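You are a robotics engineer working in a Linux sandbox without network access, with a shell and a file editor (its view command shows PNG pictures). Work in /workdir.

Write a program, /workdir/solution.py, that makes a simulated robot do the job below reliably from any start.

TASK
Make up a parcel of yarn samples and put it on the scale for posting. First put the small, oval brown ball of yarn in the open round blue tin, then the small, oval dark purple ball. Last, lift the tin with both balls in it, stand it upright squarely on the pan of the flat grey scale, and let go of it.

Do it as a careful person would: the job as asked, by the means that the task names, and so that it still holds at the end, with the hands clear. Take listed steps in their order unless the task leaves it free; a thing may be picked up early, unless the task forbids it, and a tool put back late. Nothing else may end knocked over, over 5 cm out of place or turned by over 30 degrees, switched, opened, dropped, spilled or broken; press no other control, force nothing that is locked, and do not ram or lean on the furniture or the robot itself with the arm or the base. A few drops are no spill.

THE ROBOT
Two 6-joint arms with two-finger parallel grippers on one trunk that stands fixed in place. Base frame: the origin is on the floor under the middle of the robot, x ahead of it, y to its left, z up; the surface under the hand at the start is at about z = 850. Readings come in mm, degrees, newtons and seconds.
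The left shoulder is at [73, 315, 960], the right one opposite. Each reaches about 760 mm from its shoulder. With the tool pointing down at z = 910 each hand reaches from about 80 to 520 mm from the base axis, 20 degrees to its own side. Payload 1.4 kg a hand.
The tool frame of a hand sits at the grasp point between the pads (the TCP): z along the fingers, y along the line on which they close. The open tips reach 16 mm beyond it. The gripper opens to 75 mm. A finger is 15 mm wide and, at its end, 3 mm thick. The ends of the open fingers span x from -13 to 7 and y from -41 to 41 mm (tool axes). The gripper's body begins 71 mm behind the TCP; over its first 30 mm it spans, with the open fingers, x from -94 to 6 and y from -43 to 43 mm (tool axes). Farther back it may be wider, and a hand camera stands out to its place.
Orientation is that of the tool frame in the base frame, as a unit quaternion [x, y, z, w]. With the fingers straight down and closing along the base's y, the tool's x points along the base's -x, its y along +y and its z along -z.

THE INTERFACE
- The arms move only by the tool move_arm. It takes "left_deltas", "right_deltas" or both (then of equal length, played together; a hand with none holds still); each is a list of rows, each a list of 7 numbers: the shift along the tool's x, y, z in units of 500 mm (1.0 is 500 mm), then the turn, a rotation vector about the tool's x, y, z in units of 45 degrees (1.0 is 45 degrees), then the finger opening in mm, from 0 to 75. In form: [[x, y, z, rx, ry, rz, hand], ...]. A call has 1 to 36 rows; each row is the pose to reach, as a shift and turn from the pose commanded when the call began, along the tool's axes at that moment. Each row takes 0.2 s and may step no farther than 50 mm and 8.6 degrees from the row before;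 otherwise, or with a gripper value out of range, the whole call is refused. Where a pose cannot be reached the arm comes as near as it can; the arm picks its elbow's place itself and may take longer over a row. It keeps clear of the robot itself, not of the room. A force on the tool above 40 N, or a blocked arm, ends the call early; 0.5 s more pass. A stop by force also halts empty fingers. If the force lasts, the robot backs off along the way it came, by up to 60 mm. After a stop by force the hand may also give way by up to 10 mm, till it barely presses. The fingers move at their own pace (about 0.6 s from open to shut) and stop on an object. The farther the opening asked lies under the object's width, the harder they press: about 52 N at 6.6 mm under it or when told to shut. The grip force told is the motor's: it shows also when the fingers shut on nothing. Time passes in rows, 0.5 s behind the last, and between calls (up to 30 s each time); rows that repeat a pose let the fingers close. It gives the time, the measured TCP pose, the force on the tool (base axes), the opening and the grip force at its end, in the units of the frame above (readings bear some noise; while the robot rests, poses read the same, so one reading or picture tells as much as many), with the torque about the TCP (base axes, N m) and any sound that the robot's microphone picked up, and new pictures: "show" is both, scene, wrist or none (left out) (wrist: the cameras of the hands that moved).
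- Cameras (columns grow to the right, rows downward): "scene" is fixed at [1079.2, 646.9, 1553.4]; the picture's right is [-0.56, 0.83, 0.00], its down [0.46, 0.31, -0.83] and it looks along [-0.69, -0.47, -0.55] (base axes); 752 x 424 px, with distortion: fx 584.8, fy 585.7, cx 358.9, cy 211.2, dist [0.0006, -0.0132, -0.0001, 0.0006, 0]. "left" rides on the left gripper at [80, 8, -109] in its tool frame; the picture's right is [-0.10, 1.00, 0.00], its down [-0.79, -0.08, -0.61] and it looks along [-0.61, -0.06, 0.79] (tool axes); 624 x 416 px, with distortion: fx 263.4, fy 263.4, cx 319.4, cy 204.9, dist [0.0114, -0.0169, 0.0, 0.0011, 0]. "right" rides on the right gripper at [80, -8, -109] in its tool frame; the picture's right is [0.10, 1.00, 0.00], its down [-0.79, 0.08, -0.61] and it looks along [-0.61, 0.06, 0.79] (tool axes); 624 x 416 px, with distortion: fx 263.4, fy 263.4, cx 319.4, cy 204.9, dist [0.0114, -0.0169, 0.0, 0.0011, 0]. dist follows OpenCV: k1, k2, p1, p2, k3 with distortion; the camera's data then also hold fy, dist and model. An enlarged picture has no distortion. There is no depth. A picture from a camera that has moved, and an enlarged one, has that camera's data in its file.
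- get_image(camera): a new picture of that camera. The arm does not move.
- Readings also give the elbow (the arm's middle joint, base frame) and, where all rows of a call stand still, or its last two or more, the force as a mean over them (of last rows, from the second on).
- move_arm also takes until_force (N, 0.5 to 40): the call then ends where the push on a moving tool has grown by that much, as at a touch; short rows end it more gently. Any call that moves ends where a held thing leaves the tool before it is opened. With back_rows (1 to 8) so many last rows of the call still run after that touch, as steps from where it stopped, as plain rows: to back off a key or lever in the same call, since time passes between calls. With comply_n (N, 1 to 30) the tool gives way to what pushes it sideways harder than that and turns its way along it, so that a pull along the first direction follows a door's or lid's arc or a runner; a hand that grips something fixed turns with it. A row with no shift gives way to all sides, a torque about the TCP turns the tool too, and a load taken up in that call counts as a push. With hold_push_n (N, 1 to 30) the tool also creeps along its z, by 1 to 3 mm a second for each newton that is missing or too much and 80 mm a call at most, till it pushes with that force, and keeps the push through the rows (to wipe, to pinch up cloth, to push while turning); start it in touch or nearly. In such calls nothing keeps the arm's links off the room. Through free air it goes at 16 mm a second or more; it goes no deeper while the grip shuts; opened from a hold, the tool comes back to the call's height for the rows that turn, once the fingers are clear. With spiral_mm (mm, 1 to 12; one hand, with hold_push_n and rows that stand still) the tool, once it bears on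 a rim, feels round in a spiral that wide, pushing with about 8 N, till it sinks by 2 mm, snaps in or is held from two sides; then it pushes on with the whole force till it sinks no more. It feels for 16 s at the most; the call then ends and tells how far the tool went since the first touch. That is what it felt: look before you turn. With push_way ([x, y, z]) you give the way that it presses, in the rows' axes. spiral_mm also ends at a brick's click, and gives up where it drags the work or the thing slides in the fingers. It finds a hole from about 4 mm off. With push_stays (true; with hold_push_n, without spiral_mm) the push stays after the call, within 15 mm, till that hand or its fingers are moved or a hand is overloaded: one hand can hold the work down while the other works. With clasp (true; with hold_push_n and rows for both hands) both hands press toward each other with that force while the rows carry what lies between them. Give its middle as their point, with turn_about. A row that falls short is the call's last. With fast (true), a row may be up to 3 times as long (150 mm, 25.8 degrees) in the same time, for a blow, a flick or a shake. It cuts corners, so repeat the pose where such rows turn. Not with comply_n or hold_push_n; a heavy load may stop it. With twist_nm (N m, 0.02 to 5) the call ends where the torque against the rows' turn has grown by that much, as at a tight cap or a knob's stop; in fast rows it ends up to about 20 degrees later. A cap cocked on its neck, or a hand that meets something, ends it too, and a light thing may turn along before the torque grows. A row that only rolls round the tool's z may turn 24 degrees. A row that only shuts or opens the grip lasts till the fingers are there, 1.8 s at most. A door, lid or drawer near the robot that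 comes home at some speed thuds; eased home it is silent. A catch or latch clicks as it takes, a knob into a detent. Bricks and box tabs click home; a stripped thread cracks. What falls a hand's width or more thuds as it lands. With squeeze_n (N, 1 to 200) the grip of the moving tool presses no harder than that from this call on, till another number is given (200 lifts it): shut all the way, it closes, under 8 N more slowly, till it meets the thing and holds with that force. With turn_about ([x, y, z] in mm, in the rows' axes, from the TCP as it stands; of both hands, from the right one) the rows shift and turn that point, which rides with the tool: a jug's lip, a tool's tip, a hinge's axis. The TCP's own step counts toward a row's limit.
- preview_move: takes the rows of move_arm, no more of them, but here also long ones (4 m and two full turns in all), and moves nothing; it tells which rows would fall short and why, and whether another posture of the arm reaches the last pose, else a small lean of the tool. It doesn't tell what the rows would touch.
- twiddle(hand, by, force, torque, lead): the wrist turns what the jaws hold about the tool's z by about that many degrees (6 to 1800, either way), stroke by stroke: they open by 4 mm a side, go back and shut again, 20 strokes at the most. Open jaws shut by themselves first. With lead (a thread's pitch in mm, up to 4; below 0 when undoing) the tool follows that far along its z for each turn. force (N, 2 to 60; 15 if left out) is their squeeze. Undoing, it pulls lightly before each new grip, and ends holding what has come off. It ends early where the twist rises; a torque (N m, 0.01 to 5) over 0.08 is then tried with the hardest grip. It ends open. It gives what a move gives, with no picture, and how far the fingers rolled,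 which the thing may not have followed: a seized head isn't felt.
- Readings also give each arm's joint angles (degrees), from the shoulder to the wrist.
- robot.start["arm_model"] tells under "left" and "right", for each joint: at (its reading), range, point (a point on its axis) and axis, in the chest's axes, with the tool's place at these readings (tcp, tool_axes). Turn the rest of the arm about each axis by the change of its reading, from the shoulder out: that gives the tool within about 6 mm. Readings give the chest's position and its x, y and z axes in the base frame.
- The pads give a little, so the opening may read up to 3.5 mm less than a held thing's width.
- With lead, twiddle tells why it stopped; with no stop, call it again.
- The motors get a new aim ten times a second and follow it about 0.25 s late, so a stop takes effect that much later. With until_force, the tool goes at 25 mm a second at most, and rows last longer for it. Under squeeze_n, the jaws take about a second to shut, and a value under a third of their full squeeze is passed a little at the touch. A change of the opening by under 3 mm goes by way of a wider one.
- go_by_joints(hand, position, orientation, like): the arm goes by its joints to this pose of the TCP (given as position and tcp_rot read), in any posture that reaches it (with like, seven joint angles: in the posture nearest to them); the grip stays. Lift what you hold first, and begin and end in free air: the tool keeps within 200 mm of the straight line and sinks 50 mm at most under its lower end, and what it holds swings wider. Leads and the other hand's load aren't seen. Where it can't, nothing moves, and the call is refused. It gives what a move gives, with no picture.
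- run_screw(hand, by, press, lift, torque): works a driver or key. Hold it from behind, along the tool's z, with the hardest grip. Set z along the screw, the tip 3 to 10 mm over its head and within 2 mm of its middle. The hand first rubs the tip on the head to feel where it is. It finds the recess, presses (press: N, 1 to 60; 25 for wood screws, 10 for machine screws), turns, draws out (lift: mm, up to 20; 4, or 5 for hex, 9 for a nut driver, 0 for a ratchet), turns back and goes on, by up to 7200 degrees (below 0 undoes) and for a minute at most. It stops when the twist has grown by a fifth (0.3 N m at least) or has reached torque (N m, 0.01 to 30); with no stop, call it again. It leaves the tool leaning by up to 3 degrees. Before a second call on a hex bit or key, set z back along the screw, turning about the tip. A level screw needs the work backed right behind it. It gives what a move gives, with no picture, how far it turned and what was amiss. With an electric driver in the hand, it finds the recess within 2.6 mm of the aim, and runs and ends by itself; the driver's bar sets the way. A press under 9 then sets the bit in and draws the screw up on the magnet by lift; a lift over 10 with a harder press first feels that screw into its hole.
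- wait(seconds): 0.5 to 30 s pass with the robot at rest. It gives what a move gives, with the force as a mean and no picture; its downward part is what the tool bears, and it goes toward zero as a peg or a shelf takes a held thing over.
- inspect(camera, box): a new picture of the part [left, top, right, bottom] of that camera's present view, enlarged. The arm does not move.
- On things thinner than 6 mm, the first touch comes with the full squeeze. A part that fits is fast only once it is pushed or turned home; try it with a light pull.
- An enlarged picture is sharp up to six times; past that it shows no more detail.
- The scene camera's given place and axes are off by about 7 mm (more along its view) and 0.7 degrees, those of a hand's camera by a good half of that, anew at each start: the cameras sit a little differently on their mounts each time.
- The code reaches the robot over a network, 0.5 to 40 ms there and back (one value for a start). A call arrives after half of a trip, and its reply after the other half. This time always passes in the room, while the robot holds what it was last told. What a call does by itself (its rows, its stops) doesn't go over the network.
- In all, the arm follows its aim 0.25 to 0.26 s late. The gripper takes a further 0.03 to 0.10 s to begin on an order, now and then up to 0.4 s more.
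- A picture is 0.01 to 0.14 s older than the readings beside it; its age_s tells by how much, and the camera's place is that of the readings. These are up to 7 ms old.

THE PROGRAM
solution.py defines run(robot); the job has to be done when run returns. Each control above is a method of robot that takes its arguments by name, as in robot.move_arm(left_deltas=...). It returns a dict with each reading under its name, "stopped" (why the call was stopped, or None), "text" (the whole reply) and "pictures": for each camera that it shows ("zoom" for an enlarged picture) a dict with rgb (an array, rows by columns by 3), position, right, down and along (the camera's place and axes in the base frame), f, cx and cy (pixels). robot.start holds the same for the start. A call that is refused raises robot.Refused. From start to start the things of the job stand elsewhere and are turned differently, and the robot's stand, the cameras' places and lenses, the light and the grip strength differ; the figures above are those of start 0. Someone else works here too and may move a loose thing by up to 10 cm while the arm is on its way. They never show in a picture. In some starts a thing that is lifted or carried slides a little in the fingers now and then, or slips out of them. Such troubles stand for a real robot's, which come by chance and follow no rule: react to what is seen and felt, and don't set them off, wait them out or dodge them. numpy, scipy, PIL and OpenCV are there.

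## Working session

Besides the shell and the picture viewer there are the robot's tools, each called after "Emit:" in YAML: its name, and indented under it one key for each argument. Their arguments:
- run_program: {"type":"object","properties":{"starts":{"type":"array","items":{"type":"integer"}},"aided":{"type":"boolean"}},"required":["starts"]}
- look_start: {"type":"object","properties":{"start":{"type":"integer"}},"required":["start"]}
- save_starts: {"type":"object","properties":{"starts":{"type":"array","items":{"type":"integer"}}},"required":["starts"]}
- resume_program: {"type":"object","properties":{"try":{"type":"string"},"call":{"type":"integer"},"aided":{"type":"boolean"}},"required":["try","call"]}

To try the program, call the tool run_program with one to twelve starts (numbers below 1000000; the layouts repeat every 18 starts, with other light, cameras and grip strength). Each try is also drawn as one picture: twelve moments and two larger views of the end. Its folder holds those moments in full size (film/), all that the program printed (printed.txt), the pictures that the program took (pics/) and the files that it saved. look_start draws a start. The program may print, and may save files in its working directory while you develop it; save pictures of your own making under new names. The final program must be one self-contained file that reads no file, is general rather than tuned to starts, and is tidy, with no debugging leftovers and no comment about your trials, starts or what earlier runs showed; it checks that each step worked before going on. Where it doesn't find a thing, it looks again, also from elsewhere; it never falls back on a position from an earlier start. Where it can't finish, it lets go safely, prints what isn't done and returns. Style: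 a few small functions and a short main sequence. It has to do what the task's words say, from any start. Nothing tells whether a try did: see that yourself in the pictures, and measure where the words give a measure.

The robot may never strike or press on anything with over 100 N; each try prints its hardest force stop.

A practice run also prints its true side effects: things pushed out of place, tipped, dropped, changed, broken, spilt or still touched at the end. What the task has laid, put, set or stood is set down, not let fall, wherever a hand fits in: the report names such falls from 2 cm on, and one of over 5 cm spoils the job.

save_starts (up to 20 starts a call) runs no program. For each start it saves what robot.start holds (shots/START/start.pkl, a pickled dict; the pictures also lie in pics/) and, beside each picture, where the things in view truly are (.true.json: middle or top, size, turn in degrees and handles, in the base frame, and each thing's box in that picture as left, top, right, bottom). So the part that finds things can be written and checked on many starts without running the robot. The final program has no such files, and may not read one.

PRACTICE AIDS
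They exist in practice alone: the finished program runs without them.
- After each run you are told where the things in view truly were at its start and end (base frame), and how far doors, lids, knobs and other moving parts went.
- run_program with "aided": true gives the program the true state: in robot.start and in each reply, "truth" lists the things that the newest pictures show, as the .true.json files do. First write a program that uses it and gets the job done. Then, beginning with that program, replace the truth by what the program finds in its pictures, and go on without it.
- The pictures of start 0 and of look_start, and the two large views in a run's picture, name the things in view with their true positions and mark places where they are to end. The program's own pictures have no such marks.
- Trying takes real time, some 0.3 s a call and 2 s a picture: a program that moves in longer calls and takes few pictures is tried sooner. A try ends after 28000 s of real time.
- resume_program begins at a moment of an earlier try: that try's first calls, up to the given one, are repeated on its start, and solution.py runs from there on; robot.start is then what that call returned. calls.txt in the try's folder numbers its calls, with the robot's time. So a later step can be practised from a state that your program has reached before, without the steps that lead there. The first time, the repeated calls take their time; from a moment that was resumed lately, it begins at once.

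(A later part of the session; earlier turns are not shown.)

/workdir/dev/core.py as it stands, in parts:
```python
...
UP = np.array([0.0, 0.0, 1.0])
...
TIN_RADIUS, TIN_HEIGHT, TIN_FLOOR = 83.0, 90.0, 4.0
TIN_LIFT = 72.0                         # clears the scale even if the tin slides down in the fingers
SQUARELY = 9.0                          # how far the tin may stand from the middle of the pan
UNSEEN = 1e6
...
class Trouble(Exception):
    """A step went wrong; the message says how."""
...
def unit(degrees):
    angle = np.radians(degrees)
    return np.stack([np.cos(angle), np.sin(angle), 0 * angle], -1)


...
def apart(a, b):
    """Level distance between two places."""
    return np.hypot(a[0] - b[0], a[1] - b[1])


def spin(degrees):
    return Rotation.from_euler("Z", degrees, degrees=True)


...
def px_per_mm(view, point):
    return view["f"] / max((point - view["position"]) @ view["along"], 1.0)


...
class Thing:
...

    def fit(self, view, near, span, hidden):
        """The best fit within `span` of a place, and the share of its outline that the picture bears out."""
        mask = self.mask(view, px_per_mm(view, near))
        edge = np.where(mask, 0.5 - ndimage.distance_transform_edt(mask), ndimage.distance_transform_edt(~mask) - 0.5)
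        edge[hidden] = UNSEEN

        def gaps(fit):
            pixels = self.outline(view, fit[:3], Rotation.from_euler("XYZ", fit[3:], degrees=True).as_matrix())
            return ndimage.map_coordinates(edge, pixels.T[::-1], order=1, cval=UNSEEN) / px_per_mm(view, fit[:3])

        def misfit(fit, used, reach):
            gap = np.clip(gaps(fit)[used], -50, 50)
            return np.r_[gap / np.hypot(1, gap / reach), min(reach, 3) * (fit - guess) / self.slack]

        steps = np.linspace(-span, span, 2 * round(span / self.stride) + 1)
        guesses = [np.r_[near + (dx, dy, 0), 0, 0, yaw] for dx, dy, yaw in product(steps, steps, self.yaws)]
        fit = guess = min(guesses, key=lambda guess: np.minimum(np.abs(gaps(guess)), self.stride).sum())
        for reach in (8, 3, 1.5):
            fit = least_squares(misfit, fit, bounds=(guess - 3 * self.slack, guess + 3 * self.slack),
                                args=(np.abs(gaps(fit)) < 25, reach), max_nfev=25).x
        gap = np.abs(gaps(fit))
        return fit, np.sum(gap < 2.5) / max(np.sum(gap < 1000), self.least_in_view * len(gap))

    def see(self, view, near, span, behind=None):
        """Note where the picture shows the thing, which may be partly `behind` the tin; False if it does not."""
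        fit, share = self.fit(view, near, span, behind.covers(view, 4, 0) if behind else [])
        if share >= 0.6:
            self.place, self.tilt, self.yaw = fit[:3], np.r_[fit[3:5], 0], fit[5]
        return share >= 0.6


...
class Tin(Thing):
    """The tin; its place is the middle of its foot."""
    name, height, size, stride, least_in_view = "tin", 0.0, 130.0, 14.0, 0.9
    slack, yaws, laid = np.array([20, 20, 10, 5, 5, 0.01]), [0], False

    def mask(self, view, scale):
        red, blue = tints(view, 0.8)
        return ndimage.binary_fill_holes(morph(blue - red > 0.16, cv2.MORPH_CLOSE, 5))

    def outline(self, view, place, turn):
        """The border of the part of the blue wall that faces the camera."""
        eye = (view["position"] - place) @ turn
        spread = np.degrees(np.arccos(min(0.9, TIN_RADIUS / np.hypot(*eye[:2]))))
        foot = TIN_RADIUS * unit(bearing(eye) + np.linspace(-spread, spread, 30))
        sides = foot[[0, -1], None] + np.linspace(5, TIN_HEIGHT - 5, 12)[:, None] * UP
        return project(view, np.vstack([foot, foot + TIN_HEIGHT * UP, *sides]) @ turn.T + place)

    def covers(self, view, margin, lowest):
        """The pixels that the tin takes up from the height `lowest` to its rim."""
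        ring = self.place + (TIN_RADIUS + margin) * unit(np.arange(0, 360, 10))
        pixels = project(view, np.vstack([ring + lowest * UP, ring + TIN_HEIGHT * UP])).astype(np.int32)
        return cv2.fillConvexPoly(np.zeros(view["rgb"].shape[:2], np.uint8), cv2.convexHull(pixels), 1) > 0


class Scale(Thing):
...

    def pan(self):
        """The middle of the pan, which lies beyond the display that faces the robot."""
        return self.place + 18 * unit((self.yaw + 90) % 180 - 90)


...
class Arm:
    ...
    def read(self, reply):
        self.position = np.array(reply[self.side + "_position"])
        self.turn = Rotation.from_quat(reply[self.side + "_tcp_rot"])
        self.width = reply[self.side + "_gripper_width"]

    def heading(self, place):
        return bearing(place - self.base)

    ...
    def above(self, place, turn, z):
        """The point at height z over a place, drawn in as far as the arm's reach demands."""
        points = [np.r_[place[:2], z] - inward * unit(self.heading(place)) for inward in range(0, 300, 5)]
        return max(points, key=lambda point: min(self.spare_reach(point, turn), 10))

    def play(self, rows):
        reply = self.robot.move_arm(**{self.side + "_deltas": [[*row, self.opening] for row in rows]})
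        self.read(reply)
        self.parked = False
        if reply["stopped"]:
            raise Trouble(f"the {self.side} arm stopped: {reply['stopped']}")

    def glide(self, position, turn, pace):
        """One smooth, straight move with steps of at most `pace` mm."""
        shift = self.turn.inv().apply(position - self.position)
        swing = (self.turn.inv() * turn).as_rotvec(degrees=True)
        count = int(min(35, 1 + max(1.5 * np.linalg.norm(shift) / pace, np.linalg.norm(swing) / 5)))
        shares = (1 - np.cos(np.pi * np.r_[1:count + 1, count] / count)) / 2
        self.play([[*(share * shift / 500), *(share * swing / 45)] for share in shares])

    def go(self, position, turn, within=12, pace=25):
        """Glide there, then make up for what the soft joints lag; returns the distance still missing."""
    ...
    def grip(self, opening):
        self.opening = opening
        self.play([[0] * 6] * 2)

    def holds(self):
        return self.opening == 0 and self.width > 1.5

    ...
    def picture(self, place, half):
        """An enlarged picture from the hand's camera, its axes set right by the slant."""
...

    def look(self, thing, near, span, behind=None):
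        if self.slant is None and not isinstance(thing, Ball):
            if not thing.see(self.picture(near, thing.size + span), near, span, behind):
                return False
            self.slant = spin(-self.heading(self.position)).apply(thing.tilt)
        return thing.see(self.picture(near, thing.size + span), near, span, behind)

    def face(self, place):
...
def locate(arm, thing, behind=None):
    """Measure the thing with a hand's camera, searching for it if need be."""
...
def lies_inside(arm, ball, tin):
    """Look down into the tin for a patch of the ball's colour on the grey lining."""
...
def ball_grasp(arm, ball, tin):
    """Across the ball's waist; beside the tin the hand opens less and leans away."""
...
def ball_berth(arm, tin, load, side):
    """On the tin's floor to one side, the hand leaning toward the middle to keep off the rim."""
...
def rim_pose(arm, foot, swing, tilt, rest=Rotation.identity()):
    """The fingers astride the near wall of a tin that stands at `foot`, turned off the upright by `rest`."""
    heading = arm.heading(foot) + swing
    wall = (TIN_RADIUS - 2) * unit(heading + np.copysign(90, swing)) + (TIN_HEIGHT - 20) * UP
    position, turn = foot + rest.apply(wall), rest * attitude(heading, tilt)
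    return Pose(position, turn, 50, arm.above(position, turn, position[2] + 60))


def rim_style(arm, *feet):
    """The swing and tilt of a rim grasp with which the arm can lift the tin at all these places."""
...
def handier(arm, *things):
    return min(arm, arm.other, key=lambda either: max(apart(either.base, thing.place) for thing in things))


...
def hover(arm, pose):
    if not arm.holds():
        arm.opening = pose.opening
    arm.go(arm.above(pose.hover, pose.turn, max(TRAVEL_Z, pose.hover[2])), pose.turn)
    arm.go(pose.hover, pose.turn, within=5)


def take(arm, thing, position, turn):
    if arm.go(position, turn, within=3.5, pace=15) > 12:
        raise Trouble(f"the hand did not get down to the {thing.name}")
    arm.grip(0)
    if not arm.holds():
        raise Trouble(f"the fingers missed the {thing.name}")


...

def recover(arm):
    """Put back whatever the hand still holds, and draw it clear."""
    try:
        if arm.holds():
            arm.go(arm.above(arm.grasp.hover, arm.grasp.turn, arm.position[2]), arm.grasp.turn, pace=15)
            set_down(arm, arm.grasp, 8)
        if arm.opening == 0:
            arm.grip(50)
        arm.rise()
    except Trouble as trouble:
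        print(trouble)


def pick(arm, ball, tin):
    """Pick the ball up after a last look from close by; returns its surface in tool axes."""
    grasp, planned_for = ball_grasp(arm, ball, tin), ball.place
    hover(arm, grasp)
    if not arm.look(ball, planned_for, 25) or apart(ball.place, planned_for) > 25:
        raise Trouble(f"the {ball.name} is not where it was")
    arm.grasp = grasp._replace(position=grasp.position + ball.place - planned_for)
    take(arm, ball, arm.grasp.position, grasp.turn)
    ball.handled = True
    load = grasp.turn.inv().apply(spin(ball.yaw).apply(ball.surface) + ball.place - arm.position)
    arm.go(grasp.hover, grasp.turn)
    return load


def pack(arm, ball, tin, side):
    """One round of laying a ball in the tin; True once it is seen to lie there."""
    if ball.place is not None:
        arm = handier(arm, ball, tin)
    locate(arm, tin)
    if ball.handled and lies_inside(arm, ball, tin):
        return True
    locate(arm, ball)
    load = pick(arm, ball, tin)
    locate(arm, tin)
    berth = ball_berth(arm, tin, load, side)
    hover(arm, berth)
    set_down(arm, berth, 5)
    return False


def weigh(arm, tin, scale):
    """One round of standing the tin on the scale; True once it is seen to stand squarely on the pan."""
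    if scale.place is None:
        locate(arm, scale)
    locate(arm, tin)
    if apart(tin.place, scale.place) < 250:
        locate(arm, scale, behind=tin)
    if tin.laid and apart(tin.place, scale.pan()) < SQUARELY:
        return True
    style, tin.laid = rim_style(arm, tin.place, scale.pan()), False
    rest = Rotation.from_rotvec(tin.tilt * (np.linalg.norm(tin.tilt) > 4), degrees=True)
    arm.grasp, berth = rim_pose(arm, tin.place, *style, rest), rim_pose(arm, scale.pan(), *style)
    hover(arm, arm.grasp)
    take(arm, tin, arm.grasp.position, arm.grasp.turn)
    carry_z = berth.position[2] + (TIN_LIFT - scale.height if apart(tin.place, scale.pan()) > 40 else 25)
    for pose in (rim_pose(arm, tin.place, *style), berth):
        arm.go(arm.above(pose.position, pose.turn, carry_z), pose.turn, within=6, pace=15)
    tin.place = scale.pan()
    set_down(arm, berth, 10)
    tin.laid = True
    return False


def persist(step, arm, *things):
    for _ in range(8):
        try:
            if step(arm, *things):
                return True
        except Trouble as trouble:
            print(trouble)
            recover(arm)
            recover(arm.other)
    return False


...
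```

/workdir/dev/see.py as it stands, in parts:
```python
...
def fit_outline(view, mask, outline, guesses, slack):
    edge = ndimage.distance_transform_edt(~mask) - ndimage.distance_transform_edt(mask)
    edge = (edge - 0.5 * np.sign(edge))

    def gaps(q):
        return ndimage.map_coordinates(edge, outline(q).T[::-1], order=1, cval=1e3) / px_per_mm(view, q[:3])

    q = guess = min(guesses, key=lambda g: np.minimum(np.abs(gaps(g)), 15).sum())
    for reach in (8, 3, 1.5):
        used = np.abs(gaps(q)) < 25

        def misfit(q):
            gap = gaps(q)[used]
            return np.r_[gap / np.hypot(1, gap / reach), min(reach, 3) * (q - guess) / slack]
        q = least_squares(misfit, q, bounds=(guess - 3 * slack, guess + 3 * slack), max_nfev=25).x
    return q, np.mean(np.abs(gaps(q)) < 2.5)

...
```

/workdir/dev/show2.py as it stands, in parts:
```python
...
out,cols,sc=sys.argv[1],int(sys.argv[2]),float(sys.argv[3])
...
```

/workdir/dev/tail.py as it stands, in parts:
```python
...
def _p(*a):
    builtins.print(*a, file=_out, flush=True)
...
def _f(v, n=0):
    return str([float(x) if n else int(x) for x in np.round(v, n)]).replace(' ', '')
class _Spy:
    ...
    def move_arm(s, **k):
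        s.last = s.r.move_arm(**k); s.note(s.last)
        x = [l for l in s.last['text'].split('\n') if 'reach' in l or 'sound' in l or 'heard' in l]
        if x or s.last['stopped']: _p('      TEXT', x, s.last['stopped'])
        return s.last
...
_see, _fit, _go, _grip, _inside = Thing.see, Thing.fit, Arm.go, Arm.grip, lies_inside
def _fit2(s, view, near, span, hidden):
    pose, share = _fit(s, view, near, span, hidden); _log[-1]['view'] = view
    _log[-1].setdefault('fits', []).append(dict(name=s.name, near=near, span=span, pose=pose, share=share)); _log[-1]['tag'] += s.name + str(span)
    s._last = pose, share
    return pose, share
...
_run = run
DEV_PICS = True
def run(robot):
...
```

```bash
cd /workdir && cp dev/core.py dev/core_v2.py && python3 - <<'E'
s=open('dev/core.py').read()
def rep(a,b):
    global s
    assert s.count(a)==1,(a,s.count(a))
    s=s.replace(a,b)
rep('''    def fit(self, view, near, span, hidden):
        """The best fit within `span` of a place, and the share of its outline that the picture bears out."""
        mask = self.mask(view, px_per_mm(view, near))
''','''    def fit(self, view, near, span, hidden, slack):
        """The best fit within `span` of a place, and the share of its outline that the picture bears out."""
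        mask = self.mask(view, px_per_mm(view, near))
''')
rep("min(reach, 3) * (fit - guess) / self.slack]","min(reach, 3) * (fit - guess) / slack]")
rep("bounds=(guess - 3 * self.slack, guess + 3 * self.slack),","bounds=(guess - 3 * slack, guess + 3 * slack),")
rep('''    def see(self, view, near, span, behind=None):
        """Note where the picture shows the thing, which may be partly `behind` the tin; False if it does not."""
        fit, share = self.fit(view, near, span, behind.covers(view, 4, 0) if behind else [])
''','''    def see(self, view, near, span, behind=None, level=False):
        """Note where the picture shows the thing, which may be partly `behind` the tin; False if it does not."""
        slack = self.slack * ((1, 1, 1, 0.01, 0.01, 1) if level else 1)
        fit, share = self.fit(view, near, span, behind.covers(view, 4, 0) if behind else [], slack)
''')
rep('''"tin", 0.0, 130.0, 14.0, 0.9
    slack, yaws, laid = np.array([20, 20, 10, 5, 5, 0.01]), [0], False
''','''"tin", 0.0, 130.0, 14.0, 0.35
    slack, yaws = np.array([20, 20, 10, 5, 5, 0.01]), [0]
    aim, times_stood = None, 0      # where it was last meant to be stood, and how often it has been
''')
rep('''    def play(self, rows):
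        reply = self.robot.move_arm(**{self.side + "_deltas": [[*row, self.opening] for row in rows]})
''','''    def play(self, rows, **manner):
        reply = self.robot.move_arm(**{self.side + "_deltas": [[*row, self.opening] for row in rows]}, **manner)
''')
rep('''    def look(self, thing, near, span, behind=None):
        if self.slant is None and not isinstance(thing, Ball):
            if not thing.see(self.picture(near, thing.size + span), near, span, behind):
                return False
            self.slant = spin(-self.heading(self.position)).apply(thing.tilt)
        return thing.see(self.picture(near, thing.size + span), near, span, behind)
''','''    def look(self, thing, near, span, behind=None, level=False):
        if self.slant is None and not isinstance(thing, Ball):
            if not thing.see(self.picture(near, thing.size + span), near, span, behind):
                return False
            self.slant = spin(-self.heading(self.position)).apply(thing.tilt)
        return thing.see(self.picture(near, thing.size + span), near, span, behind, level)
''')
a=s.index('def take(arm'); b=s.index('def recover(arm')
s=s[:a]+'''def take(arm, thing, grasp):
    """Grip the thing after a last look from close by."""
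    planned_for = thing.place
    hover(arm, grasp)
    level = np.linalg.norm(thing.tilt) < 4
    if not arm.look(thing, planned_for, 25, level=level) or apart(thing.place, planned_for) > 25:
        raise Trouble(f"the {thing.name} is not where it was")
    arm.grasp = grasp._replace(position=grasp.position + thing.place - planned_for)
    if arm.go(arm.grasp.position, grasp.turn, within=3.5, pace=15) > 12:
        raise Trouble(f"the hand did not get down to the {thing.name}")
    arm.grip(0)
    if not arm.holds():
        raise Trouble(f"the fingers missed the {thing.name}")


def set_down(arm, pose):
    """Lower the load till it bears on what is below, and let go."""
    arm.glide(pose.position + 10 * UP, pose.turn, 10)
    arm.play([[0] * 6] * 12, hold_push_n=3, push_way=arm.turn.inv().apply(-UP).tolist())
    if not arm.holds():
        raise Trouble("the hand lost its load")
    arm.grip(pose.opening)
    arm.go(pose.hover, pose.turn, pace=15)


'''+s[b:]
rep("set_down(arm, arm.grasp, 8)","set_down(arm, arm.grasp)")
a=s.index('def pick(arm'); b=s.index('def persist(')
s=s[:a]+'''def pack(arm, ball, tin, side):
    """One round of laying a ball in the tin; True once it is seen to lie there."""
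    if ball.place is not None:
        arm = handier(arm, ball, tin)
    locate(arm, tin)
    if ball.handled and lies_inside(arm, ball, tin):
        return True
    locate(arm, ball)
    take(arm, ball, ball_grasp(arm, ball, tin))
    ball.handled = True
    load = arm.turn.inv().apply(spin(ball.yaw).apply(ball.surface) + ball.place - arm.position)
    arm.go(arm.grasp.hover, arm.grasp.turn)
    locate(arm, tin)
    berth = ball_berth(arm, tin, load, side)
    hover(arm, berth)
    set_down(arm, berth)
    return False


def carry_tin(arm, tin, aim):
    """Lift the tin by its wall and stand it on a place, allowing for how it is seen to hang in the fingers."""
    style = rim_style(arm, tin.place, aim)
    rest = Rotation.from_rotvec(tin.tilt * (np.linalg.norm(tin.tilt) > 4), degrees=True)
    take(arm, tin, rim_pose(arm, tin.place, *style, rest))
    berth = rim_pose(arm, aim, *style)
    carry_z = berth.position[2] + (CLEARANCE if apart(tin.place, aim) > 40 else CLEARANCE / 2)
    for pose in (rim_pose(arm, tin.place, *style), berth):
        arm.go(arm.above(pose.position, pose.turn, carry_z), pose.turn, within=6, pace=15)
    tin.place = aim + arm.position - berth.position
    arm.look(tin, tin.place, 28)
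    berth, tin.place = berth._replace(position=aim + arm.position - tin.place), aim
    set_down(arm, berth)


def weigh(arm, tin, scale):
    """One round of standing the tin on the scale; True once it is seen to stand squarely on the pan."""
    if scale.place is None:
        locate(arm, scale)
    locate(arm, tin)
    if apart(tin.place, scale.place) < 250:
        locate(arm, scale, behind=tin)
    aim = scale.pan()
    if apart(tin.place, aim) < 45 and arm.look(tin, tin.place, 14, level=True) and tin.aim is not None:
        if apart(tin.place, aim) < SQUARELY + 2 * tin.times_stood:
            return True
        aim = aim + (tin.aim - tin.place) * (0.7, 0.7, 0)
    tin.aim = None
    carry_tin(arm, tin, aim)
    tin.aim, tin.times_stood = aim, tin.times_stood + 1
    return False


'''+s[b:]
rep('''TIN_LIFT = 72.0                         # clears the scale even if the tin slides down in the fingers
SQUARELY = 9.0 ''','''CLEARANCE = 54.0                        # the tin passes over the scale even if it slides down in the fingers
SQUARELY = 6.0 ''')
open('dev/core.py','w').write(s)
t=open('dev/tail.py').read()
t=t.replace("def _fit2(s, view, near, span, hidden):\n    pose, share = _fit(s, view, near, span, hidden)","def _fit2(s, view, near, span, *a):\n    pose, share = _fit(s, view, near, span, *a)")
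t=t.replace("""        if x or s.last['stopped']""","""        if 'hold_push_n' in k:
            sd = 'left' if 'left_deltas' in k else 'right'; _p('   push', _f(s.last[sd + '_position']), 'F', _f(s.last[sd + '_wrist_force']), 't', s.last['t'], s.last['text'].split('\\n')[0][:150])
        if x or s.last['stopped']""")
t=t.replace("DEV_PICS = True","DEV_PICS = False")
open('dev/tail.py','w').write(t)
E
cat dev/core.py dev/tail.py > solution.py && python3 -c "import solution" && rm -f full.txt
```

```text
(no output)
```

Emit:
run_program:
  starts: [32,21]
  aided: true

```text
start 32: the program ran to its end; ended at 299 s after 207 calls; force stops 0; side effects: none; picture: runs/008_start32/film.png
truly, at the start (base frame, mm): walnut yarn ball middle [435.0, 250.0, 869.0], turned -90.0 degrees; sample tin middle [416.0, 98.0, 895.0], turned -119.0 degrees; damson yarn ball middle [553.0, 250.0, 869.0], turned -90.0 degrees; yarn scale pan top [508.0, -200.0, 868.0], turned -90.0 degrees; yarn scale tare button middle [404.0, -255.0, 869.0], slid to -0.0 (shut 0.0, open 2.0); yarn scale middle [490.0, -200.0, 859.0], turned -90.0 degrees; wad of wool waste middle [345.0, -555.0, 857.0], turned 10.0 degrees; wad of wool waste middle [400.0, -585.0, 857.0], turned -40.0 degrees; wad of wool waste middle [460.0, -565.0, 857.0], turned -90.0 degrees; lint roller middle [652.0, -399.0, 876.0], turned 0.0 degrees; navy yarn ball middle [656.0, 176.0, 873.0], turned -173.0 degrees; lint roller drum middle [708.0, -399.0, 876.0], turned to -0.0 degrees (shut 0.0, open 360.0)
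truly, at the end (base frame, mm): walnut yarn ball middle [552.0, -179.0, 891.0], turned -143.0 degrees; sample tin middle [512.0, -202.0, 913.0], turned -140.0 degrees; damson yarn ball middle [487.0, -223.0, 891.0], turned -140.0 degrees; yarn scale pan top [508.0, -200.0, 868.0], turned -90.0 degrees; wad of wool waste middle [345.0, -555.0, 857.0], turned 10.0 degrees; wad of wool waste middle [400.0, -585.0, 857.0], turned -40.0 degrees; wad of wool waste middle [460.0, -565.0, 857.0], turned -90.0 degrees; empty paper tube middle [550.0, -690.0, 864.0], turned 90.0 degrees; rust yarn cop middle [585.0, 675.0, 876.0], turned 83.0 degrees; lint roller middle [652.0, -399.0, 876.0], turned 0.0 degrees; yarn scale middle [490.0, -200.0, 859.0], turned -90.0 degrees
truly, parts that move: yarn scale tare button slides from 0 (shut) to 2 (open) mm: -0 at the start, -0 to -0 on the way, -0 at the end; lint roller drum turns from 0 (shut) to 360 (open) degrees: -0 at the start, -0 to -0 on the way, -0 at the end; stapler arm turns from 0 (shut) to 9 (open) degrees: -0 at the start, -0 to -0 on the way, -0 at the end
the tin is not where it was
the tin is not where it was
the tin is not where it was
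the tin is not where it was
the tin is not where it was
Not done: stand the tin squarely on the scale

start 21: the program ran to its end; ended at 351 s after 224 calls; force stops 0; side effects: none; picture: runs/008_start21/film.png
truly, at the start (base frame, mm): walnut yarn ball middle [585.0, 200.0, 869.0], turned -90.0 degrees; sample tin middle [509.0, 58.0, 895.0], turned 0.0 degrees; damson yarn ball middle [703.0, 200.0, 869.0], turned -90.0 degrees; yarn scale pan top [658.0, -250.0, 868.0], turned -90.0 degrees; yarn scale tare button middle [554.0, -305.0, 869.0], slid to -0.0 (shut 0.0, open 2.0); yarn scale middle [640.0, -250.0, 859.0], turned -90.0 degrees; wad of wool waste middle [495.0, -605.0, 857.0], turned 10.0 degrees; wad of wool waste middle [550.0, -635.0, 857.0], turned -40.0 degrees; wad of wool waste middle [610.0, -615.0, 857.0], turned -90.0 degrees; lint roller middle [802.0, -449.0, 876.0], turned 0.0 degrees; navy yarn ball middle [806.0, 126.0, 873.0], turned -173.0 degrees
truly, at the end (base frame, mm): walnut yarn ball middle [658.0, -297.0, 892.0], turned 150.0 degrees; sample tin middle [645.0, -266.0, 913.0], turned -70.0 degrees; damson yarn ball middle [598.0, -264.0, 891.0], turned -52.0 degrees; wad of wool waste middle [495.0, -605.0, 857.0], turned 10.0 degrees; wad of wool waste middle [550.0, -635.0, 857.0], turned -40.0 degrees; wad of wool waste middle [610.0, -615.0, 857.0], turned -90.0 degrees
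truly, parts that move: yarn scale tare button slides from 0 (shut) to 2 (open) mm: -0 at the start, -0 to 1.6 on the way, -0 at the end; lint roller drum turns from 0 (shut) to 360 (open) degrees: -0 at the start, -0 to -0 on the way, -0 at the end
the tin is not where it was
the tin is not where it was
the tin is not where it was
Not done: stand the tin squarely on the scale
```

```bash
cd /workdir && grep -n "push" runs/008_start21/full.txt | head -3; awk '/right scale near/{f=1} f' runs/008_start21/full.txt | grep -v "yarn ball" | cut -c1-170 | head -100
```

```text
39:   push [537,80,884] F [7,-5,5] t 64.1 t: 64.1
78:   push [510,30,887] F [6,-3,5] t 122.7 t: 122.7
116:   push [588,-205,930] F [6,0,2] t 182.7 t: 182.7
   see#24 right scale near [641,-259,868] 90 -> [624,-248,855] [0.2,3.3,0.7] 1.0 OK ERR[-16,2,-13]
   see#25 right scale near [641,-259,868] 90 -> [633,-249,861] [-0.1,0.1,0.7] 1.0 OK ERR[-7,1,-7]
150-155 r [423,-12,1010] hd 38 tilt 25 err [-2,0,0] F [-2,-3,-2] w 75.0
   see#26 right tin near [514,59,844] 90 -> [506,47,845] [0.4,0.4,0.0] 0.89 OK ERR[-3,-11,-5]
155-158 r [426,57,1010] hd 83 tilt 45 err [-4,-1,1] F [-4,-2,-1] w 50.1
158-160 r [426,57,975] hd 83 tilt 45 err [3,1,4] F [0,1,2] w 50.1
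   see#27 right tin near [506,47,845] 25 -> [516,40,843] [-0.0,-0.0,-0.0] 0.68 OK ERR[7,-18,-7]
160-162 r [435,50,913] hd 83 tilt 45 err [1,1,1] F [-1,0,2] w 50.1
      TRUTH sample tin [509,58,895] -> [509,47,899] -9.0 3
   grip 0 6.5 [435,52,914]
      TRUTH sample tin [509,47,899] -> [495,27,920] -11.0 7
      TRUTH sample tin [495,27,920] -> [501,32,941] -11.0 3
      TRUTH sample tin [501,32,941] -> [501,35,953] -11.0 3
      TRUTH sample tin [501,35,953] -> [507,40,975] -11.0 4
164-169 r [436,51,985] hd 82 tilt 45 err [-3,-2,5] F [-3,-2,-6] w 6.5
      TRUTH sample tin [507,40,975] -> [646,-232,970] -42.0 2
      TRUTH sample tin [646,-232,970] -> [645,-246,966] -42.0 2
169-177 r [589,-197,985] hd 50 tilt 45 err [1,3,-4] F [-3,-1,-5] w 6.5
   see#28 right tin near [652,-245,911] 28 -> [662,-237,914] [-1.3,-2.4,0.0] 0.82 OK ERR[17,9,-7]
      TRUTH sample tin [645,-246,966] -> [635,-259,917] -43.0 2
177-180 r [578,-205,938] hd 50 tilt 45 err [2,-1,-6] F [7,0,-2] w 6.5
      TRUTH sample tin [635,-259,917] -> [643,-257,918] -43.0 3
   push [588,-205,930] F [6,0,2] t 182.7 t: 182.7
      TRUTH sample tin [643,-257,918] -> [644,-258,913] -43.0 0
   grip 50 50.3 [602,-205,943]
184-186 r [589,-197,991] hd 50 tilt 45 err [0,-3,9] F [-6,-1,-2] w 50.3
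186-189 r [536,-259,1010] hd 5 tilt 25 err [0,1,0] F [-5,0,-3] w 50.3
   see#29 right tin near [651,-249,861] 90 -> [640,-258,857] [0.0,1.4,-0.0] 0.83 OK ERR[-4,0,-11]
189-190 r [518,-259,1010] hd 5 tilt 25 err [1,0,-6] F [6,0,2] w 50.3
   see#30 right scale near [633,-249,861] 90 -> [634,-250,860] [-0.3,0.7,0.7] 0.83 OK ERR[-6,0,-8]
   see#31 right tin near [640,-258,857] 14 -> [639,-258,862] [0.0,0.0,0.0] 0.79 OK ERR[-5,0,-6]
190-194 r [577,-205,1010] hd 49 tilt 45 err [-4,1,7] F [-7,0,-2] w 50.3
194-196 r [577,-205,992] hd 49 tilt 45 err [0,0,-5] F [-6,1,-2] w 50.3
   see#32 right tin near [639,-258,862] 25 -> [649,-265,853] [-0.0,-0.0,0.0] 0.65 OK ERR[5,-7,-15]
196-199 r [587,-212,923] hd 49 tilt 45 err [0,0,-1] F [0,0,2] w 50.3
      TRUTH sample tin [644,-258,913] -> [636,-267,915] -53.0 2
   grip 0 6.6 [587,-210,922]
      TRUTH sample tin [636,-267,915] -> [618,-270,919] -53.0 4
      TEXT ['heard: click'] None
      TRUTH sample tin [618,-270,919] -> [622,-272,918] -54.0 3
      TRUTH sample tin [622,-272,918] -> [625,-273,934] -54.0 2
      TRUTH sample tin [625,-273,934] -> [633,-272,957] -54.0 3
200-205 r [588,-211,957] hd 48 tilt 45 err [-2,-1,5] F [-4,0,-6] w 6.5
      TRUTH sample tin [633,-272,957] -> [645,-252,956] -52.0 2
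205-207 r [598,-192,957] hd 50 tilt 45 err [-2,-1,5] F [-8,0,-6] w 6.5
   see#33 right tin near [659,-245,892] 28 -> [647,-264,903] [-0.2,-2.8,-0.0] 0.92 OK ERR[2,-12,-8]
      TRUTH sample tin [645,-252,956] -> [663,-227,920] -49.0 4
207-209 r [610,-173,930] hd 50 tilt 45 err [0,0,-1] F [-8,-1,-5] w 5.9
      TRUTH sample tin [663,-227,920] -> [676,-226,922] -49.0 6
   push [621,-171,927] F [-2,-1,0] t 212.0 t: 212.0
      TRUTH sample tin [676,-226,922] -> [679,-225,913] -49.0 0
   grip 50 50.1 [636,-170,935]
213-215 r [598,-192,990] hd 50 tilt 45 err [1,3,-9] F [-1,0,-2] w 50.1
215-217 r [598,-189,1010] hd 51 tilt 44 err [-1,-1,12] F [-4,1,-3] w 50.1
217-219 r [546,-254,1010] hd 5 tilt 25 err [0,-1,1] F [-6,0,-4] w 50.1
   see#34 right tin near [660,-243,860] 90 -> [678,-228,853] [-0.6,2.5,-0.0] 0.9 OK ERR[-1,-3,-15]
219-221 r [519,-260,1010] hd 5 tilt 25 err [0,1,-7] F [4,1,1] w 50.1
   see#35 right scale near [634,-250,860] 90 -> [633,-253,861] [0.2,0.6,0.0] 1.0 OK ERR[-7,-3,-7]
   see#36 right tin near [678,-228,853] 14 -> [674,-228,861] [-0.0,0.0,-0.0] 0.69 OK ERR[-5,-3,-7]
221-224 r [611,-178,1010] hd 52 tilt 50 err [-1,-2,8] F [-12,1,-4] w 50.1
224-226 r [611,-178,991] hd 52 tilt 50 err [0,-2,3] F [1,0,2] w 50.1
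   see#37 right tin near [674,-228,861] 25 -> [680,-239,856] [-0.0,-0.0,-0.0] 0.58 no 
!! the tin is not where it was
226-227 r [611,-179,1010] hd 52 tilt 50 err [-1,-1,-4] F [-5,0,-1] w 50.1
227-230 r [555,-242,1010] hd 7 tilt 25 err [1,0,0] F [0,0,1] w 50.1
   see#38 right tin near [674,-228,861] 90 -> [677,-226,854] [-0.6,2.3,-0.0] 0.92 OK ERR[-2,-1,-14]
230-232 r [519,-263,1010] hd 5 tilt 25 err [1,-1,2] F [-1,0,-1] w 50.1
   see#39 right scale near [633,-253,861] 90 -> [633,-253,861] [0.5,-0.1,0.5] 1.0 OK ERR[-7,-3,-7]
   see#40 right tin near [677,-226,854] 14 -> [674,-227,860] [-0.0,0.0,-0.0] 0.75 OK ERR[-5,-2,-8]
232-236 r [611,-177,1010] hd 52 tilt 50 err [1,-2,10] F [-6,0,-2] w 50.1
236-237 r [611,-177,990] hd 52 tilt 50 err [1,0,3] F [1,0,2] w 50.1
   see#41 right tin near [674,-227,860] 25 -> [683,-232,854] [-0.0,-0.0,0.0] 0.61 OK ERR[4,-7,-14]
237-241 r [619,-182,924] hd 52 tilt 50 err [1,0,-2] F [0,1,0] w 50.1
      TRUTH sample tin [679,-225,913] -> [669,-237,916] -61.0 2
   grip 0 6.5 [619,-182,922]
      TRUTH sample tin [665,-237,915] -> [669,-235,928] -54.0 3
242-247 r [620,-181,958] hd 51 tilt 50 err [-6,0,-8] F [1,0,-6] w 2.7
      TRUTH sample tin [669,-235,928] -> [644,-249,938] -55.0 4
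247-249 r [590,-200,958] hd 50 tilt 50 err [-1,3,1] F [6,1,-3] w 3.3
   see#42 right tin near [651,-249,889] 28 -> [680,-216,885] [1.7,-3.5,-0.0] 0.66 OK ERR[36,33,-8]
      TRUTH sample tin [644,-249,938] -> [617,-286,925] -56.0 4
249-252 r [561,-234,944] hd 50 tilt 50 err [2,1,1] F [7,0,-4] w 3.3
      TRUTH sample tin [617,-286,925] -> [626,-287,924] -56.0 7
   push [571,-234,940] F [2,0,0] t 254.6 t: 254.6
      TEXT ['heard: click'] None
      TRUTH sample tin [626,-287,924] -> [629,-286,913] -55.0 0
   grip 50 50.5 [585,-234,949]
256-258 r [590,-200,991] hd 50 tilt 50 err [-1,-3,11] F [-4,0,-1] w 50.5
258-261 r [537,-262,1010] hd 5 tilt 25 err [-1,1,0] F [-6,-1,-3] w 50.5
   see#43 right tin near [651,-253,861] 90 -> [624,-288,860] [0.0,1.2,0.0] 0.92 OK ERR[-5,-2,-8]
261-262 r [519,-262,1010] hd 5 tilt 25 err [3,0,-7] F [6,-1,1] w 50.5
   see#44 right scale near [633,-253,861] 90 -> [614,-269,855] [-2.1,-1.3,-90.0] 0.64 OK ERR[-26,-19,-13]
   see#45 right tin near [624,-288,860] 14 -> [623,-286,864] [0.0,0.0,-0.0] 0.92 OK ERR[-6,0,-4]
262-267 r [564,-230,1010] hd 46 tilt 40 err [-2,1,6] F [-5,0,-3] w 50.5
267-269 r [564,-230,994] hd 46 tilt 40 err [1,-1,0] F [4,0,3] w 50.5
   see#46 right tin near [623,-286,864] 25 -> [628,-294,859] [-0.0,0.0,0.0] 0.54 no 
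!! the tin is not where it was
269-270 r [565,-231,1010] hd 46 tilt 40 err [-2,0,-4] F [-6,1,-2] w 50.5
270-273 r [508,-289,1010] hd 1 tilt 25 err [2,1,-7] F [-2,0,-2] w 50.5
   see#47 right tin near [623,-286,864] 90 -> [624,-287,858] [-0.0,1.6,-0.0] 0.9 OK ERR[-5,-1,-10]
```

```bash
cd /workdir && grep -B3 -A4 "push" runs/008_start32/full.txt | cut -c1-170 | head -20; awk '/right scale near/{f=1} f' runs/008_start32/full.txt | grep -v "yarn ball" | cut -c1-170 | head -50
```

```text
      TRUTH walnut yarn ball [441,117,974] -> [443,117,881] -124.0 95
51-54 l [437,117,889] hd -30 tilt 24 err [2,-2,4] F [0,-1,0] w 23.0
      TRUTH walnut yarn ball [443,117,881] -> [444,116,875] -123.0 95
   push [439,115,887] F [1,-1,6] t 57.3 t: 57.3
      TRUTH walnut yarn ball [444,116,875] -> [440,112,874] -122.0 90
   grip 50 50.0 [439,115,888]
      TRUTH walnut yarn ball [440,112,874] -> [442,115,873] -122.0 90
59-63 l [437,117,984] hd -30 tilt 24 err [1,1,-7] F [1,0,-2] w 50.0
--
      TRUTH damson yarn ball [402,74,984] -> [403,76,886] -35.0 95
107-110 l [411,69,887] hd -30 tilt 24 err [1,0,1] F [1,-1,2] w 22.0
      TRUTH damson yarn ball [403,76,886] -> [402,76,874] -33.0 95
   push [412,69,875] F [1,-1,6] t 113.3 t: 113.3
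      TRUTH damson yarn ball [402,76,874] -> [399,72,873] -122.0 90
   grip 50 49.9 [409,63,879]
115-119 l [411,69,982] hd -30 tilt 24 err [1,3,-6] F [-2,1,-2] w 49.8
119-120 l [413,72,1010] hd -29 tilt 24 err [0,0,5] F [-3,2,-2] w 49.8
--
      TRUTH sample tin [526,-190,967] -> [525,-202,924] -143.0 3
163-165 r [442,-175,946] hd 57 tilt 25 err [4,1,-1] F [5,1,-3] w 2.6
   see#22 right scale near [506,-205,868] 90 -> [497,-198,867] [2.2,0.3,-5.5] 1.0 OK ERR[7,2,-1]
   see#23 right scale near [506,-205,868] 90 -> [498,-204,866] [0.3,-0.1,-5.7] 1.0 OK ERR[8,-4,-2]
137-142 r [345,11,1010] hd 48 tilt 25 err [2,0,4] F [-3,-4,-3] w 75.0
   see#24 right tin near [422,96,842] 90 -> [422,98,849] [0.5,0.2,0.0] 0.89 OK ERR[4,0,-1]
142-145 r [338,90,1010] hd -267 tilt 25 err [0,0,1] F [-4,-6,-4] w 50.3
145-147 r [341,94,979] hd -267 tilt 25 err [-1,0,2] F [7,9,4] w 50.3
   see#25 right tin near [422,98,849] 25 -> [405,90,855] [-0.0,0.0,-0.0] 0.82 OK ERR[-13,-8,5]
147-149 r [324,86,925] hd -267 tilt 25 err [0,0,0] F [4,4,1] w 50.3
      TRUTH sample tin [418,98,895] -> [406,113,899] -107.0 3
   grip 0 2.6 [321,87,924]
      TRUTH sample tin [406,113,899] -> [398,102,953] -107.0 2
      TRUTH sample tin [398,102,953] -> [404,108,955] -107.0 2
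      TRUTH sample tin [405,110,956] -> [408,114,965] -106.0 4
150-155 r [324,85,990] hd -266 tilt 25 err [0,1,0] F [0,0,-7] w 2.6
      TRUTH sample tin [408,114,965] -> [525,-180,965] -144.0 4
      TRUTH sample tin [525,-180,965] -> [526,-190,967] -144.0 3
155-163 r [448,-161,990] hd 57 tilt 25 err [0,1,-1] F [-2,0,-8] w 2.6
   see#26 right tin near [516,-204,919] 28 -> [522,-191,918] [-0.5,-1.7,-0.0] 0.98 OK ERR[-4,-1,-4]
      TRUTH sample tin [526,-190,967] -> [525,-202,924] -143.0 3
163-165 r [442,-175,946] hd 57 tilt 25 err [4,1,-1] F [5,1,-3] w 2.6
      TRUTH sample tin [525,-202,924] -> [526,-203,918] -143.0 4
   push [447,-174,939] F [6,3,2] t 167.9 t: 167.9
      TRUTH sample tin [526,-203,918] -> [527,-203,913] -144.0 0
   grip 50 49.7 [462,-172,945]
169-171 r [448,-161,996] hd 57 tilt 25 err [3,-4,7] F [-5,-2,-2] w 49.7
171-174 r [403,-229,1010] hd 12 tilt 25 err [2,7,-3] F [4,1,2] w 49.7
   see#27 right tin near [516,-206,866] 90 -> [538,-210,856] [0.9,2.3,0.0] 0.81 OK ERR[11,-7,-12]
174-175 r [386,-229,1010] hd 12 tilt 25 err [-1,-1,1] F [2,0,2] w 49.7
   see#28 right scale near [498,-204,866] 90 -> [500,-207,863] [1.5,-0.5,-5.4] 0.88 OK ERR[10,-7,-5]
   see#29 right tin near [538,-210,856] 14 -> [538,-213,862] [0.0,0.0,-0.0] 0.79 OK ERR[11,-10,-6]
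175-178 r [471,-167,1010] hd 55 tilt 25 err [-2,-4,3] F [-6,-2,-4] w 49.7
178-180 r [471,-167,992] hd 55 tilt 25 err [0,0,4] F [2,-1,3] w 49.7
   see#30 right tin near [538,-213,862] 25 -> [513,-213,862] [0.0,0.0,-0.0] 0.58 no 
!! the tin is not where it was
180-182 r [425,-233,1010] hd 10 tilt 25 err [2,3,-8] F [4,1,1] w 49.7
   see#31 right tin near [538,-213,862] 90 -> [539,-207,855] [0.6,2.4,0.0] 0.87 OK ERR[12,-4,-13]
182-184 r [388,-231,1010] hd 12 tilt 25 err [0,-2,0] F [4,0,2] w 49.7
   see#32 right scale near [500,-207,863] 90 -> [499,-205,864] [0.1,0.5,-5.8] 0.88 OK ERR[9,-5,-4]
   see#33 right tin near [539,-207,855] 14 -> [538,-210,862] [0.0,0.0,-0.0] 0.76 OK ERR[11,-7,-6]
184-187 r [471,-164,1010] hd 56 tilt 25 err [-2,-2,4] F [-5,-2,-2] w 49.7
187-188 r [471,-164,992] hd 56 tilt 25 err [0,0,4] F [-3,-2,1] w 49.7
   see#34 right tin near [538,-210,862] 25 -> [513,-211,861] [0.0,0.0,-0.0] 0.58 no 
!! the tin is not where it was
188-191 r [425,-231,1010] hd 11 tilt 25 err [2,3,-7] F [4,0,2] w 49.7
   see#35 right tin near [538,-210,862] 90 -> [539,-208,855] [0.5,2.2,-0.0] 0.87 OK ERR[12,-5,-13]
191-192 r [386,-229,1010] hd 12 tilt 25 err [0,-2,1] F [4,0,2] w 49.7
   see#36 right scale near [499,-205,864] 90 -> [499,-204,864] [0.7,-0.2,-5.3] 0.88 OK ERR[9,-4,-4]
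   see#37 right tin near [539,-208,855] 14 -> [538,-210,862] [0.0,0.0,0.0] 0.77 OK ERR[11,-7,-6]
192-196 r [471,-164,1010] hd 56 tilt 25 err [0,-1,2] F [-6,-2,-4] w 49.7
196-197 r [471,-164,992] hd 56 tilt 25 err [0,-1,-4] F [2,2,2] w 49.7
```

```bash
cd /workdir && python3 dev/show2.py dev/a.png 3 0.66 008_start21:27,28,32,33,37,42 008_start32:25,26,30
```

```text
(no output)
```

View /workdir/dev/a.png

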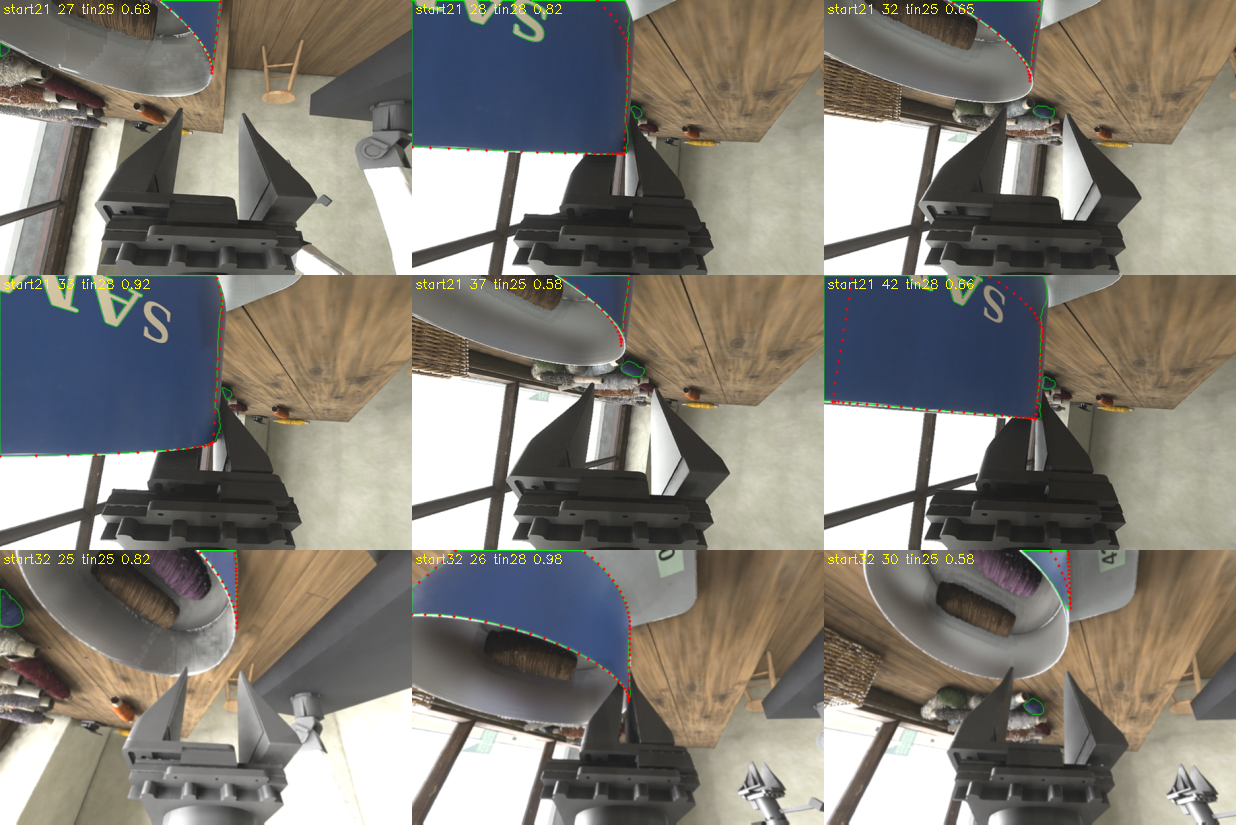

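```bash
cd /workdir && python3 - <<'E'
s=open('dev/core.py').read()
def rep(a,b):
    global s
    assert s.count(a)==1,(a,s.count(a))
    s=s.replace(a,b)
rep('''"tin", 0.0, 130.0, 14.0, 0.35''','''"tin", 0.0, 130.0, 14.0, 0.9''')
rep('''    aim, times_stood = None, 0      # where it was last meant to be stood, and how often it has been
''','''    berth, slides = None, 0         # the pose in which the hand left it on the scale; how often it was slid there
''')
a=s.index('def take(arm'); b=s.index('def recover(arm')
s=s[:a]+'''def take(arm, thing, grasp):
    arm.grasp = grasp
    if arm.go(grasp.position, grasp.turn, within=3.5, pace=15) > 12:
        raise Trouble(f"the hand did not get down to the {thing.name}")
    arm.grip(0)
    if not arm.holds():
        raise Trouble(f"the fingers missed the {thing.name}")


def let_go(arm, pose):
    """Bring the resting load to its place, open the fingers and draw them out."""
    arm.go(np.r_[pose.position[:2], arm.position[2]], pose.turn, within=4, pace=10)
    if not arm.holds():
        raise Trouble("the hand lost its load")
    arm.grip(pose.opening)
    arm.go(pose.hover, pose.turn, pace=15)


def set_down(arm, pose):
    """Lower the load till it bears on what is below, and let go."""
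    arm.glide(pose.position + 15 * UP, pose.turn, 10)
    arm.play([[0] * 6] * 15, hold_push_n=3, push_way=arm.turn.inv().apply(-UP).tolist())
    let_go(arm, pose)


'''+s[b:]
a=s.index('def pack(arm'); b=s.index('def persist(')
s=s[:a]+'''def pick_ball(arm, ball, tin):
    """Pick the ball up after a last look from close by; returns its surface in tool axes."""
    grasp, planned_for = ball_grasp(arm, ball, tin), ball.place
    hover(arm, grasp)
    if not arm.look(ball, planned_for, 25) or apart(ball.place, planned_for) > 25:
        raise Trouble(f"the {ball.name} is not where it was")
    take(arm, ball, grasp._replace(position=grasp.position + ball.place - planned_for))
    ball.handled = True
    load = grasp.turn.inv().apply(spin(ball.yaw).apply(ball.surface) + ball.place - arm.position)
    arm.go(grasp.hover, grasp.turn)
    return load


def carry_tin(arm, tin, aim):
    """Lift the tin by its wall and stand it on a place; the lift leans outward, as the loaded wrist sags inward."""
    style = rim_style(arm, tin.place, aim)
    rest = Rotation.from_rotvec(tin.tilt * (np.linalg.norm(tin.tilt) > 4), degrees=True)
    grasp, berth = rim_pose(arm, tin.place, *style, rest), rim_pose(arm, aim, *style)
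    hover(arm, grasp)
    take(arm, tin, grasp)
    for pose in (rim_pose(arm, tin.place + 15 * unit(arm.heading(tin.place)), *style), berth):
        arm.go(arm.above(pose.position, pose.turn, berth.position[2] + CLEARANCE), pose.turn, within=6, pace=15)
    tin.place = aim
    set_down(arm, berth)
    tin.berth = berth


def slide_tin(arm, tin, aim):
    """Grip the tin again just as the hand left it, and slide it the last few millimetres."""
    shift = (aim - tin.place) * (1, 1, 0)
    hover(arm, tin.berth)
    take(arm, tin, tin.berth)
    tin.berth = tin.berth._replace(position=tin.berth.position + shift, hover=tin.berth.hover + shift)
    tin.slides += 1
    let_go(arm, tin.berth)


# ---------------------------------------------------------------- the job

def pack(arm, ball, tin, side):
    """One round of laying a ball in the tin; True once it is seen to lie there."""
    if ball.place is not None:
        arm = handier(arm, ball, tin)
    locate(arm, tin)
    if ball.handled and lies_inside(arm, ball, tin):
        return True
    locate(arm, ball)
    load = pick_ball(arm, ball, tin)
    locate(arm, tin)
    berth = ball_berth(arm, tin, load, side)
    hover(arm, berth)
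    set_down(arm, berth)
    return False


def weigh(arm, tin, scale):
    """One round of standing the tin on the scale; True once it is seen to stand squarely on the pan."""
    if scale.place is None:
        locate(arm, scale)
    locate(arm, tin)
    if apart(tin.place, scale.place) < 250:
        locate(arm, scale, behind=tin)
    if tin.berth is None or apart(tin.place, scale.pan()) > 40 or not arm.look(tin, tin.place, 14, level=True):
        tin.berth = None
        carry_tin(arm, tin, scale.pan(beyond=6))
    elif apart(tin.place, scale.pan()) > SQUARELY + 2 * tin.slides:
        slide_tin(arm, tin, scale.pan())
    else:
        return True
    return False


'''+s[b:]
rep('''    def pan(self):
        """The middle of the pan, which lies beyond the display that faces the robot."""
        return self.place + 18 * unit((self.yaw + 90) % 180 - 90)''','''    def pan(self, beyond=0):
        """The middle of the pan, or a place beyond it, away from the display and button that face the robot."""
        return self.place + (18 + beyond) * unit((self.yaw + 90) % 180 - 90)''')
rep("SQUARELY = 6.0 ","SQUARELY = 7.0 ")
open('dev/core.py','w').write(s)
E
cat dev/core.py dev/tail.py > solution.py && python3 -c "import solution" && rm -f full.txt; python3 dev/show2.py dev/a.png 2 0.8 008_start21:30,44
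```

```text
(no output)
```

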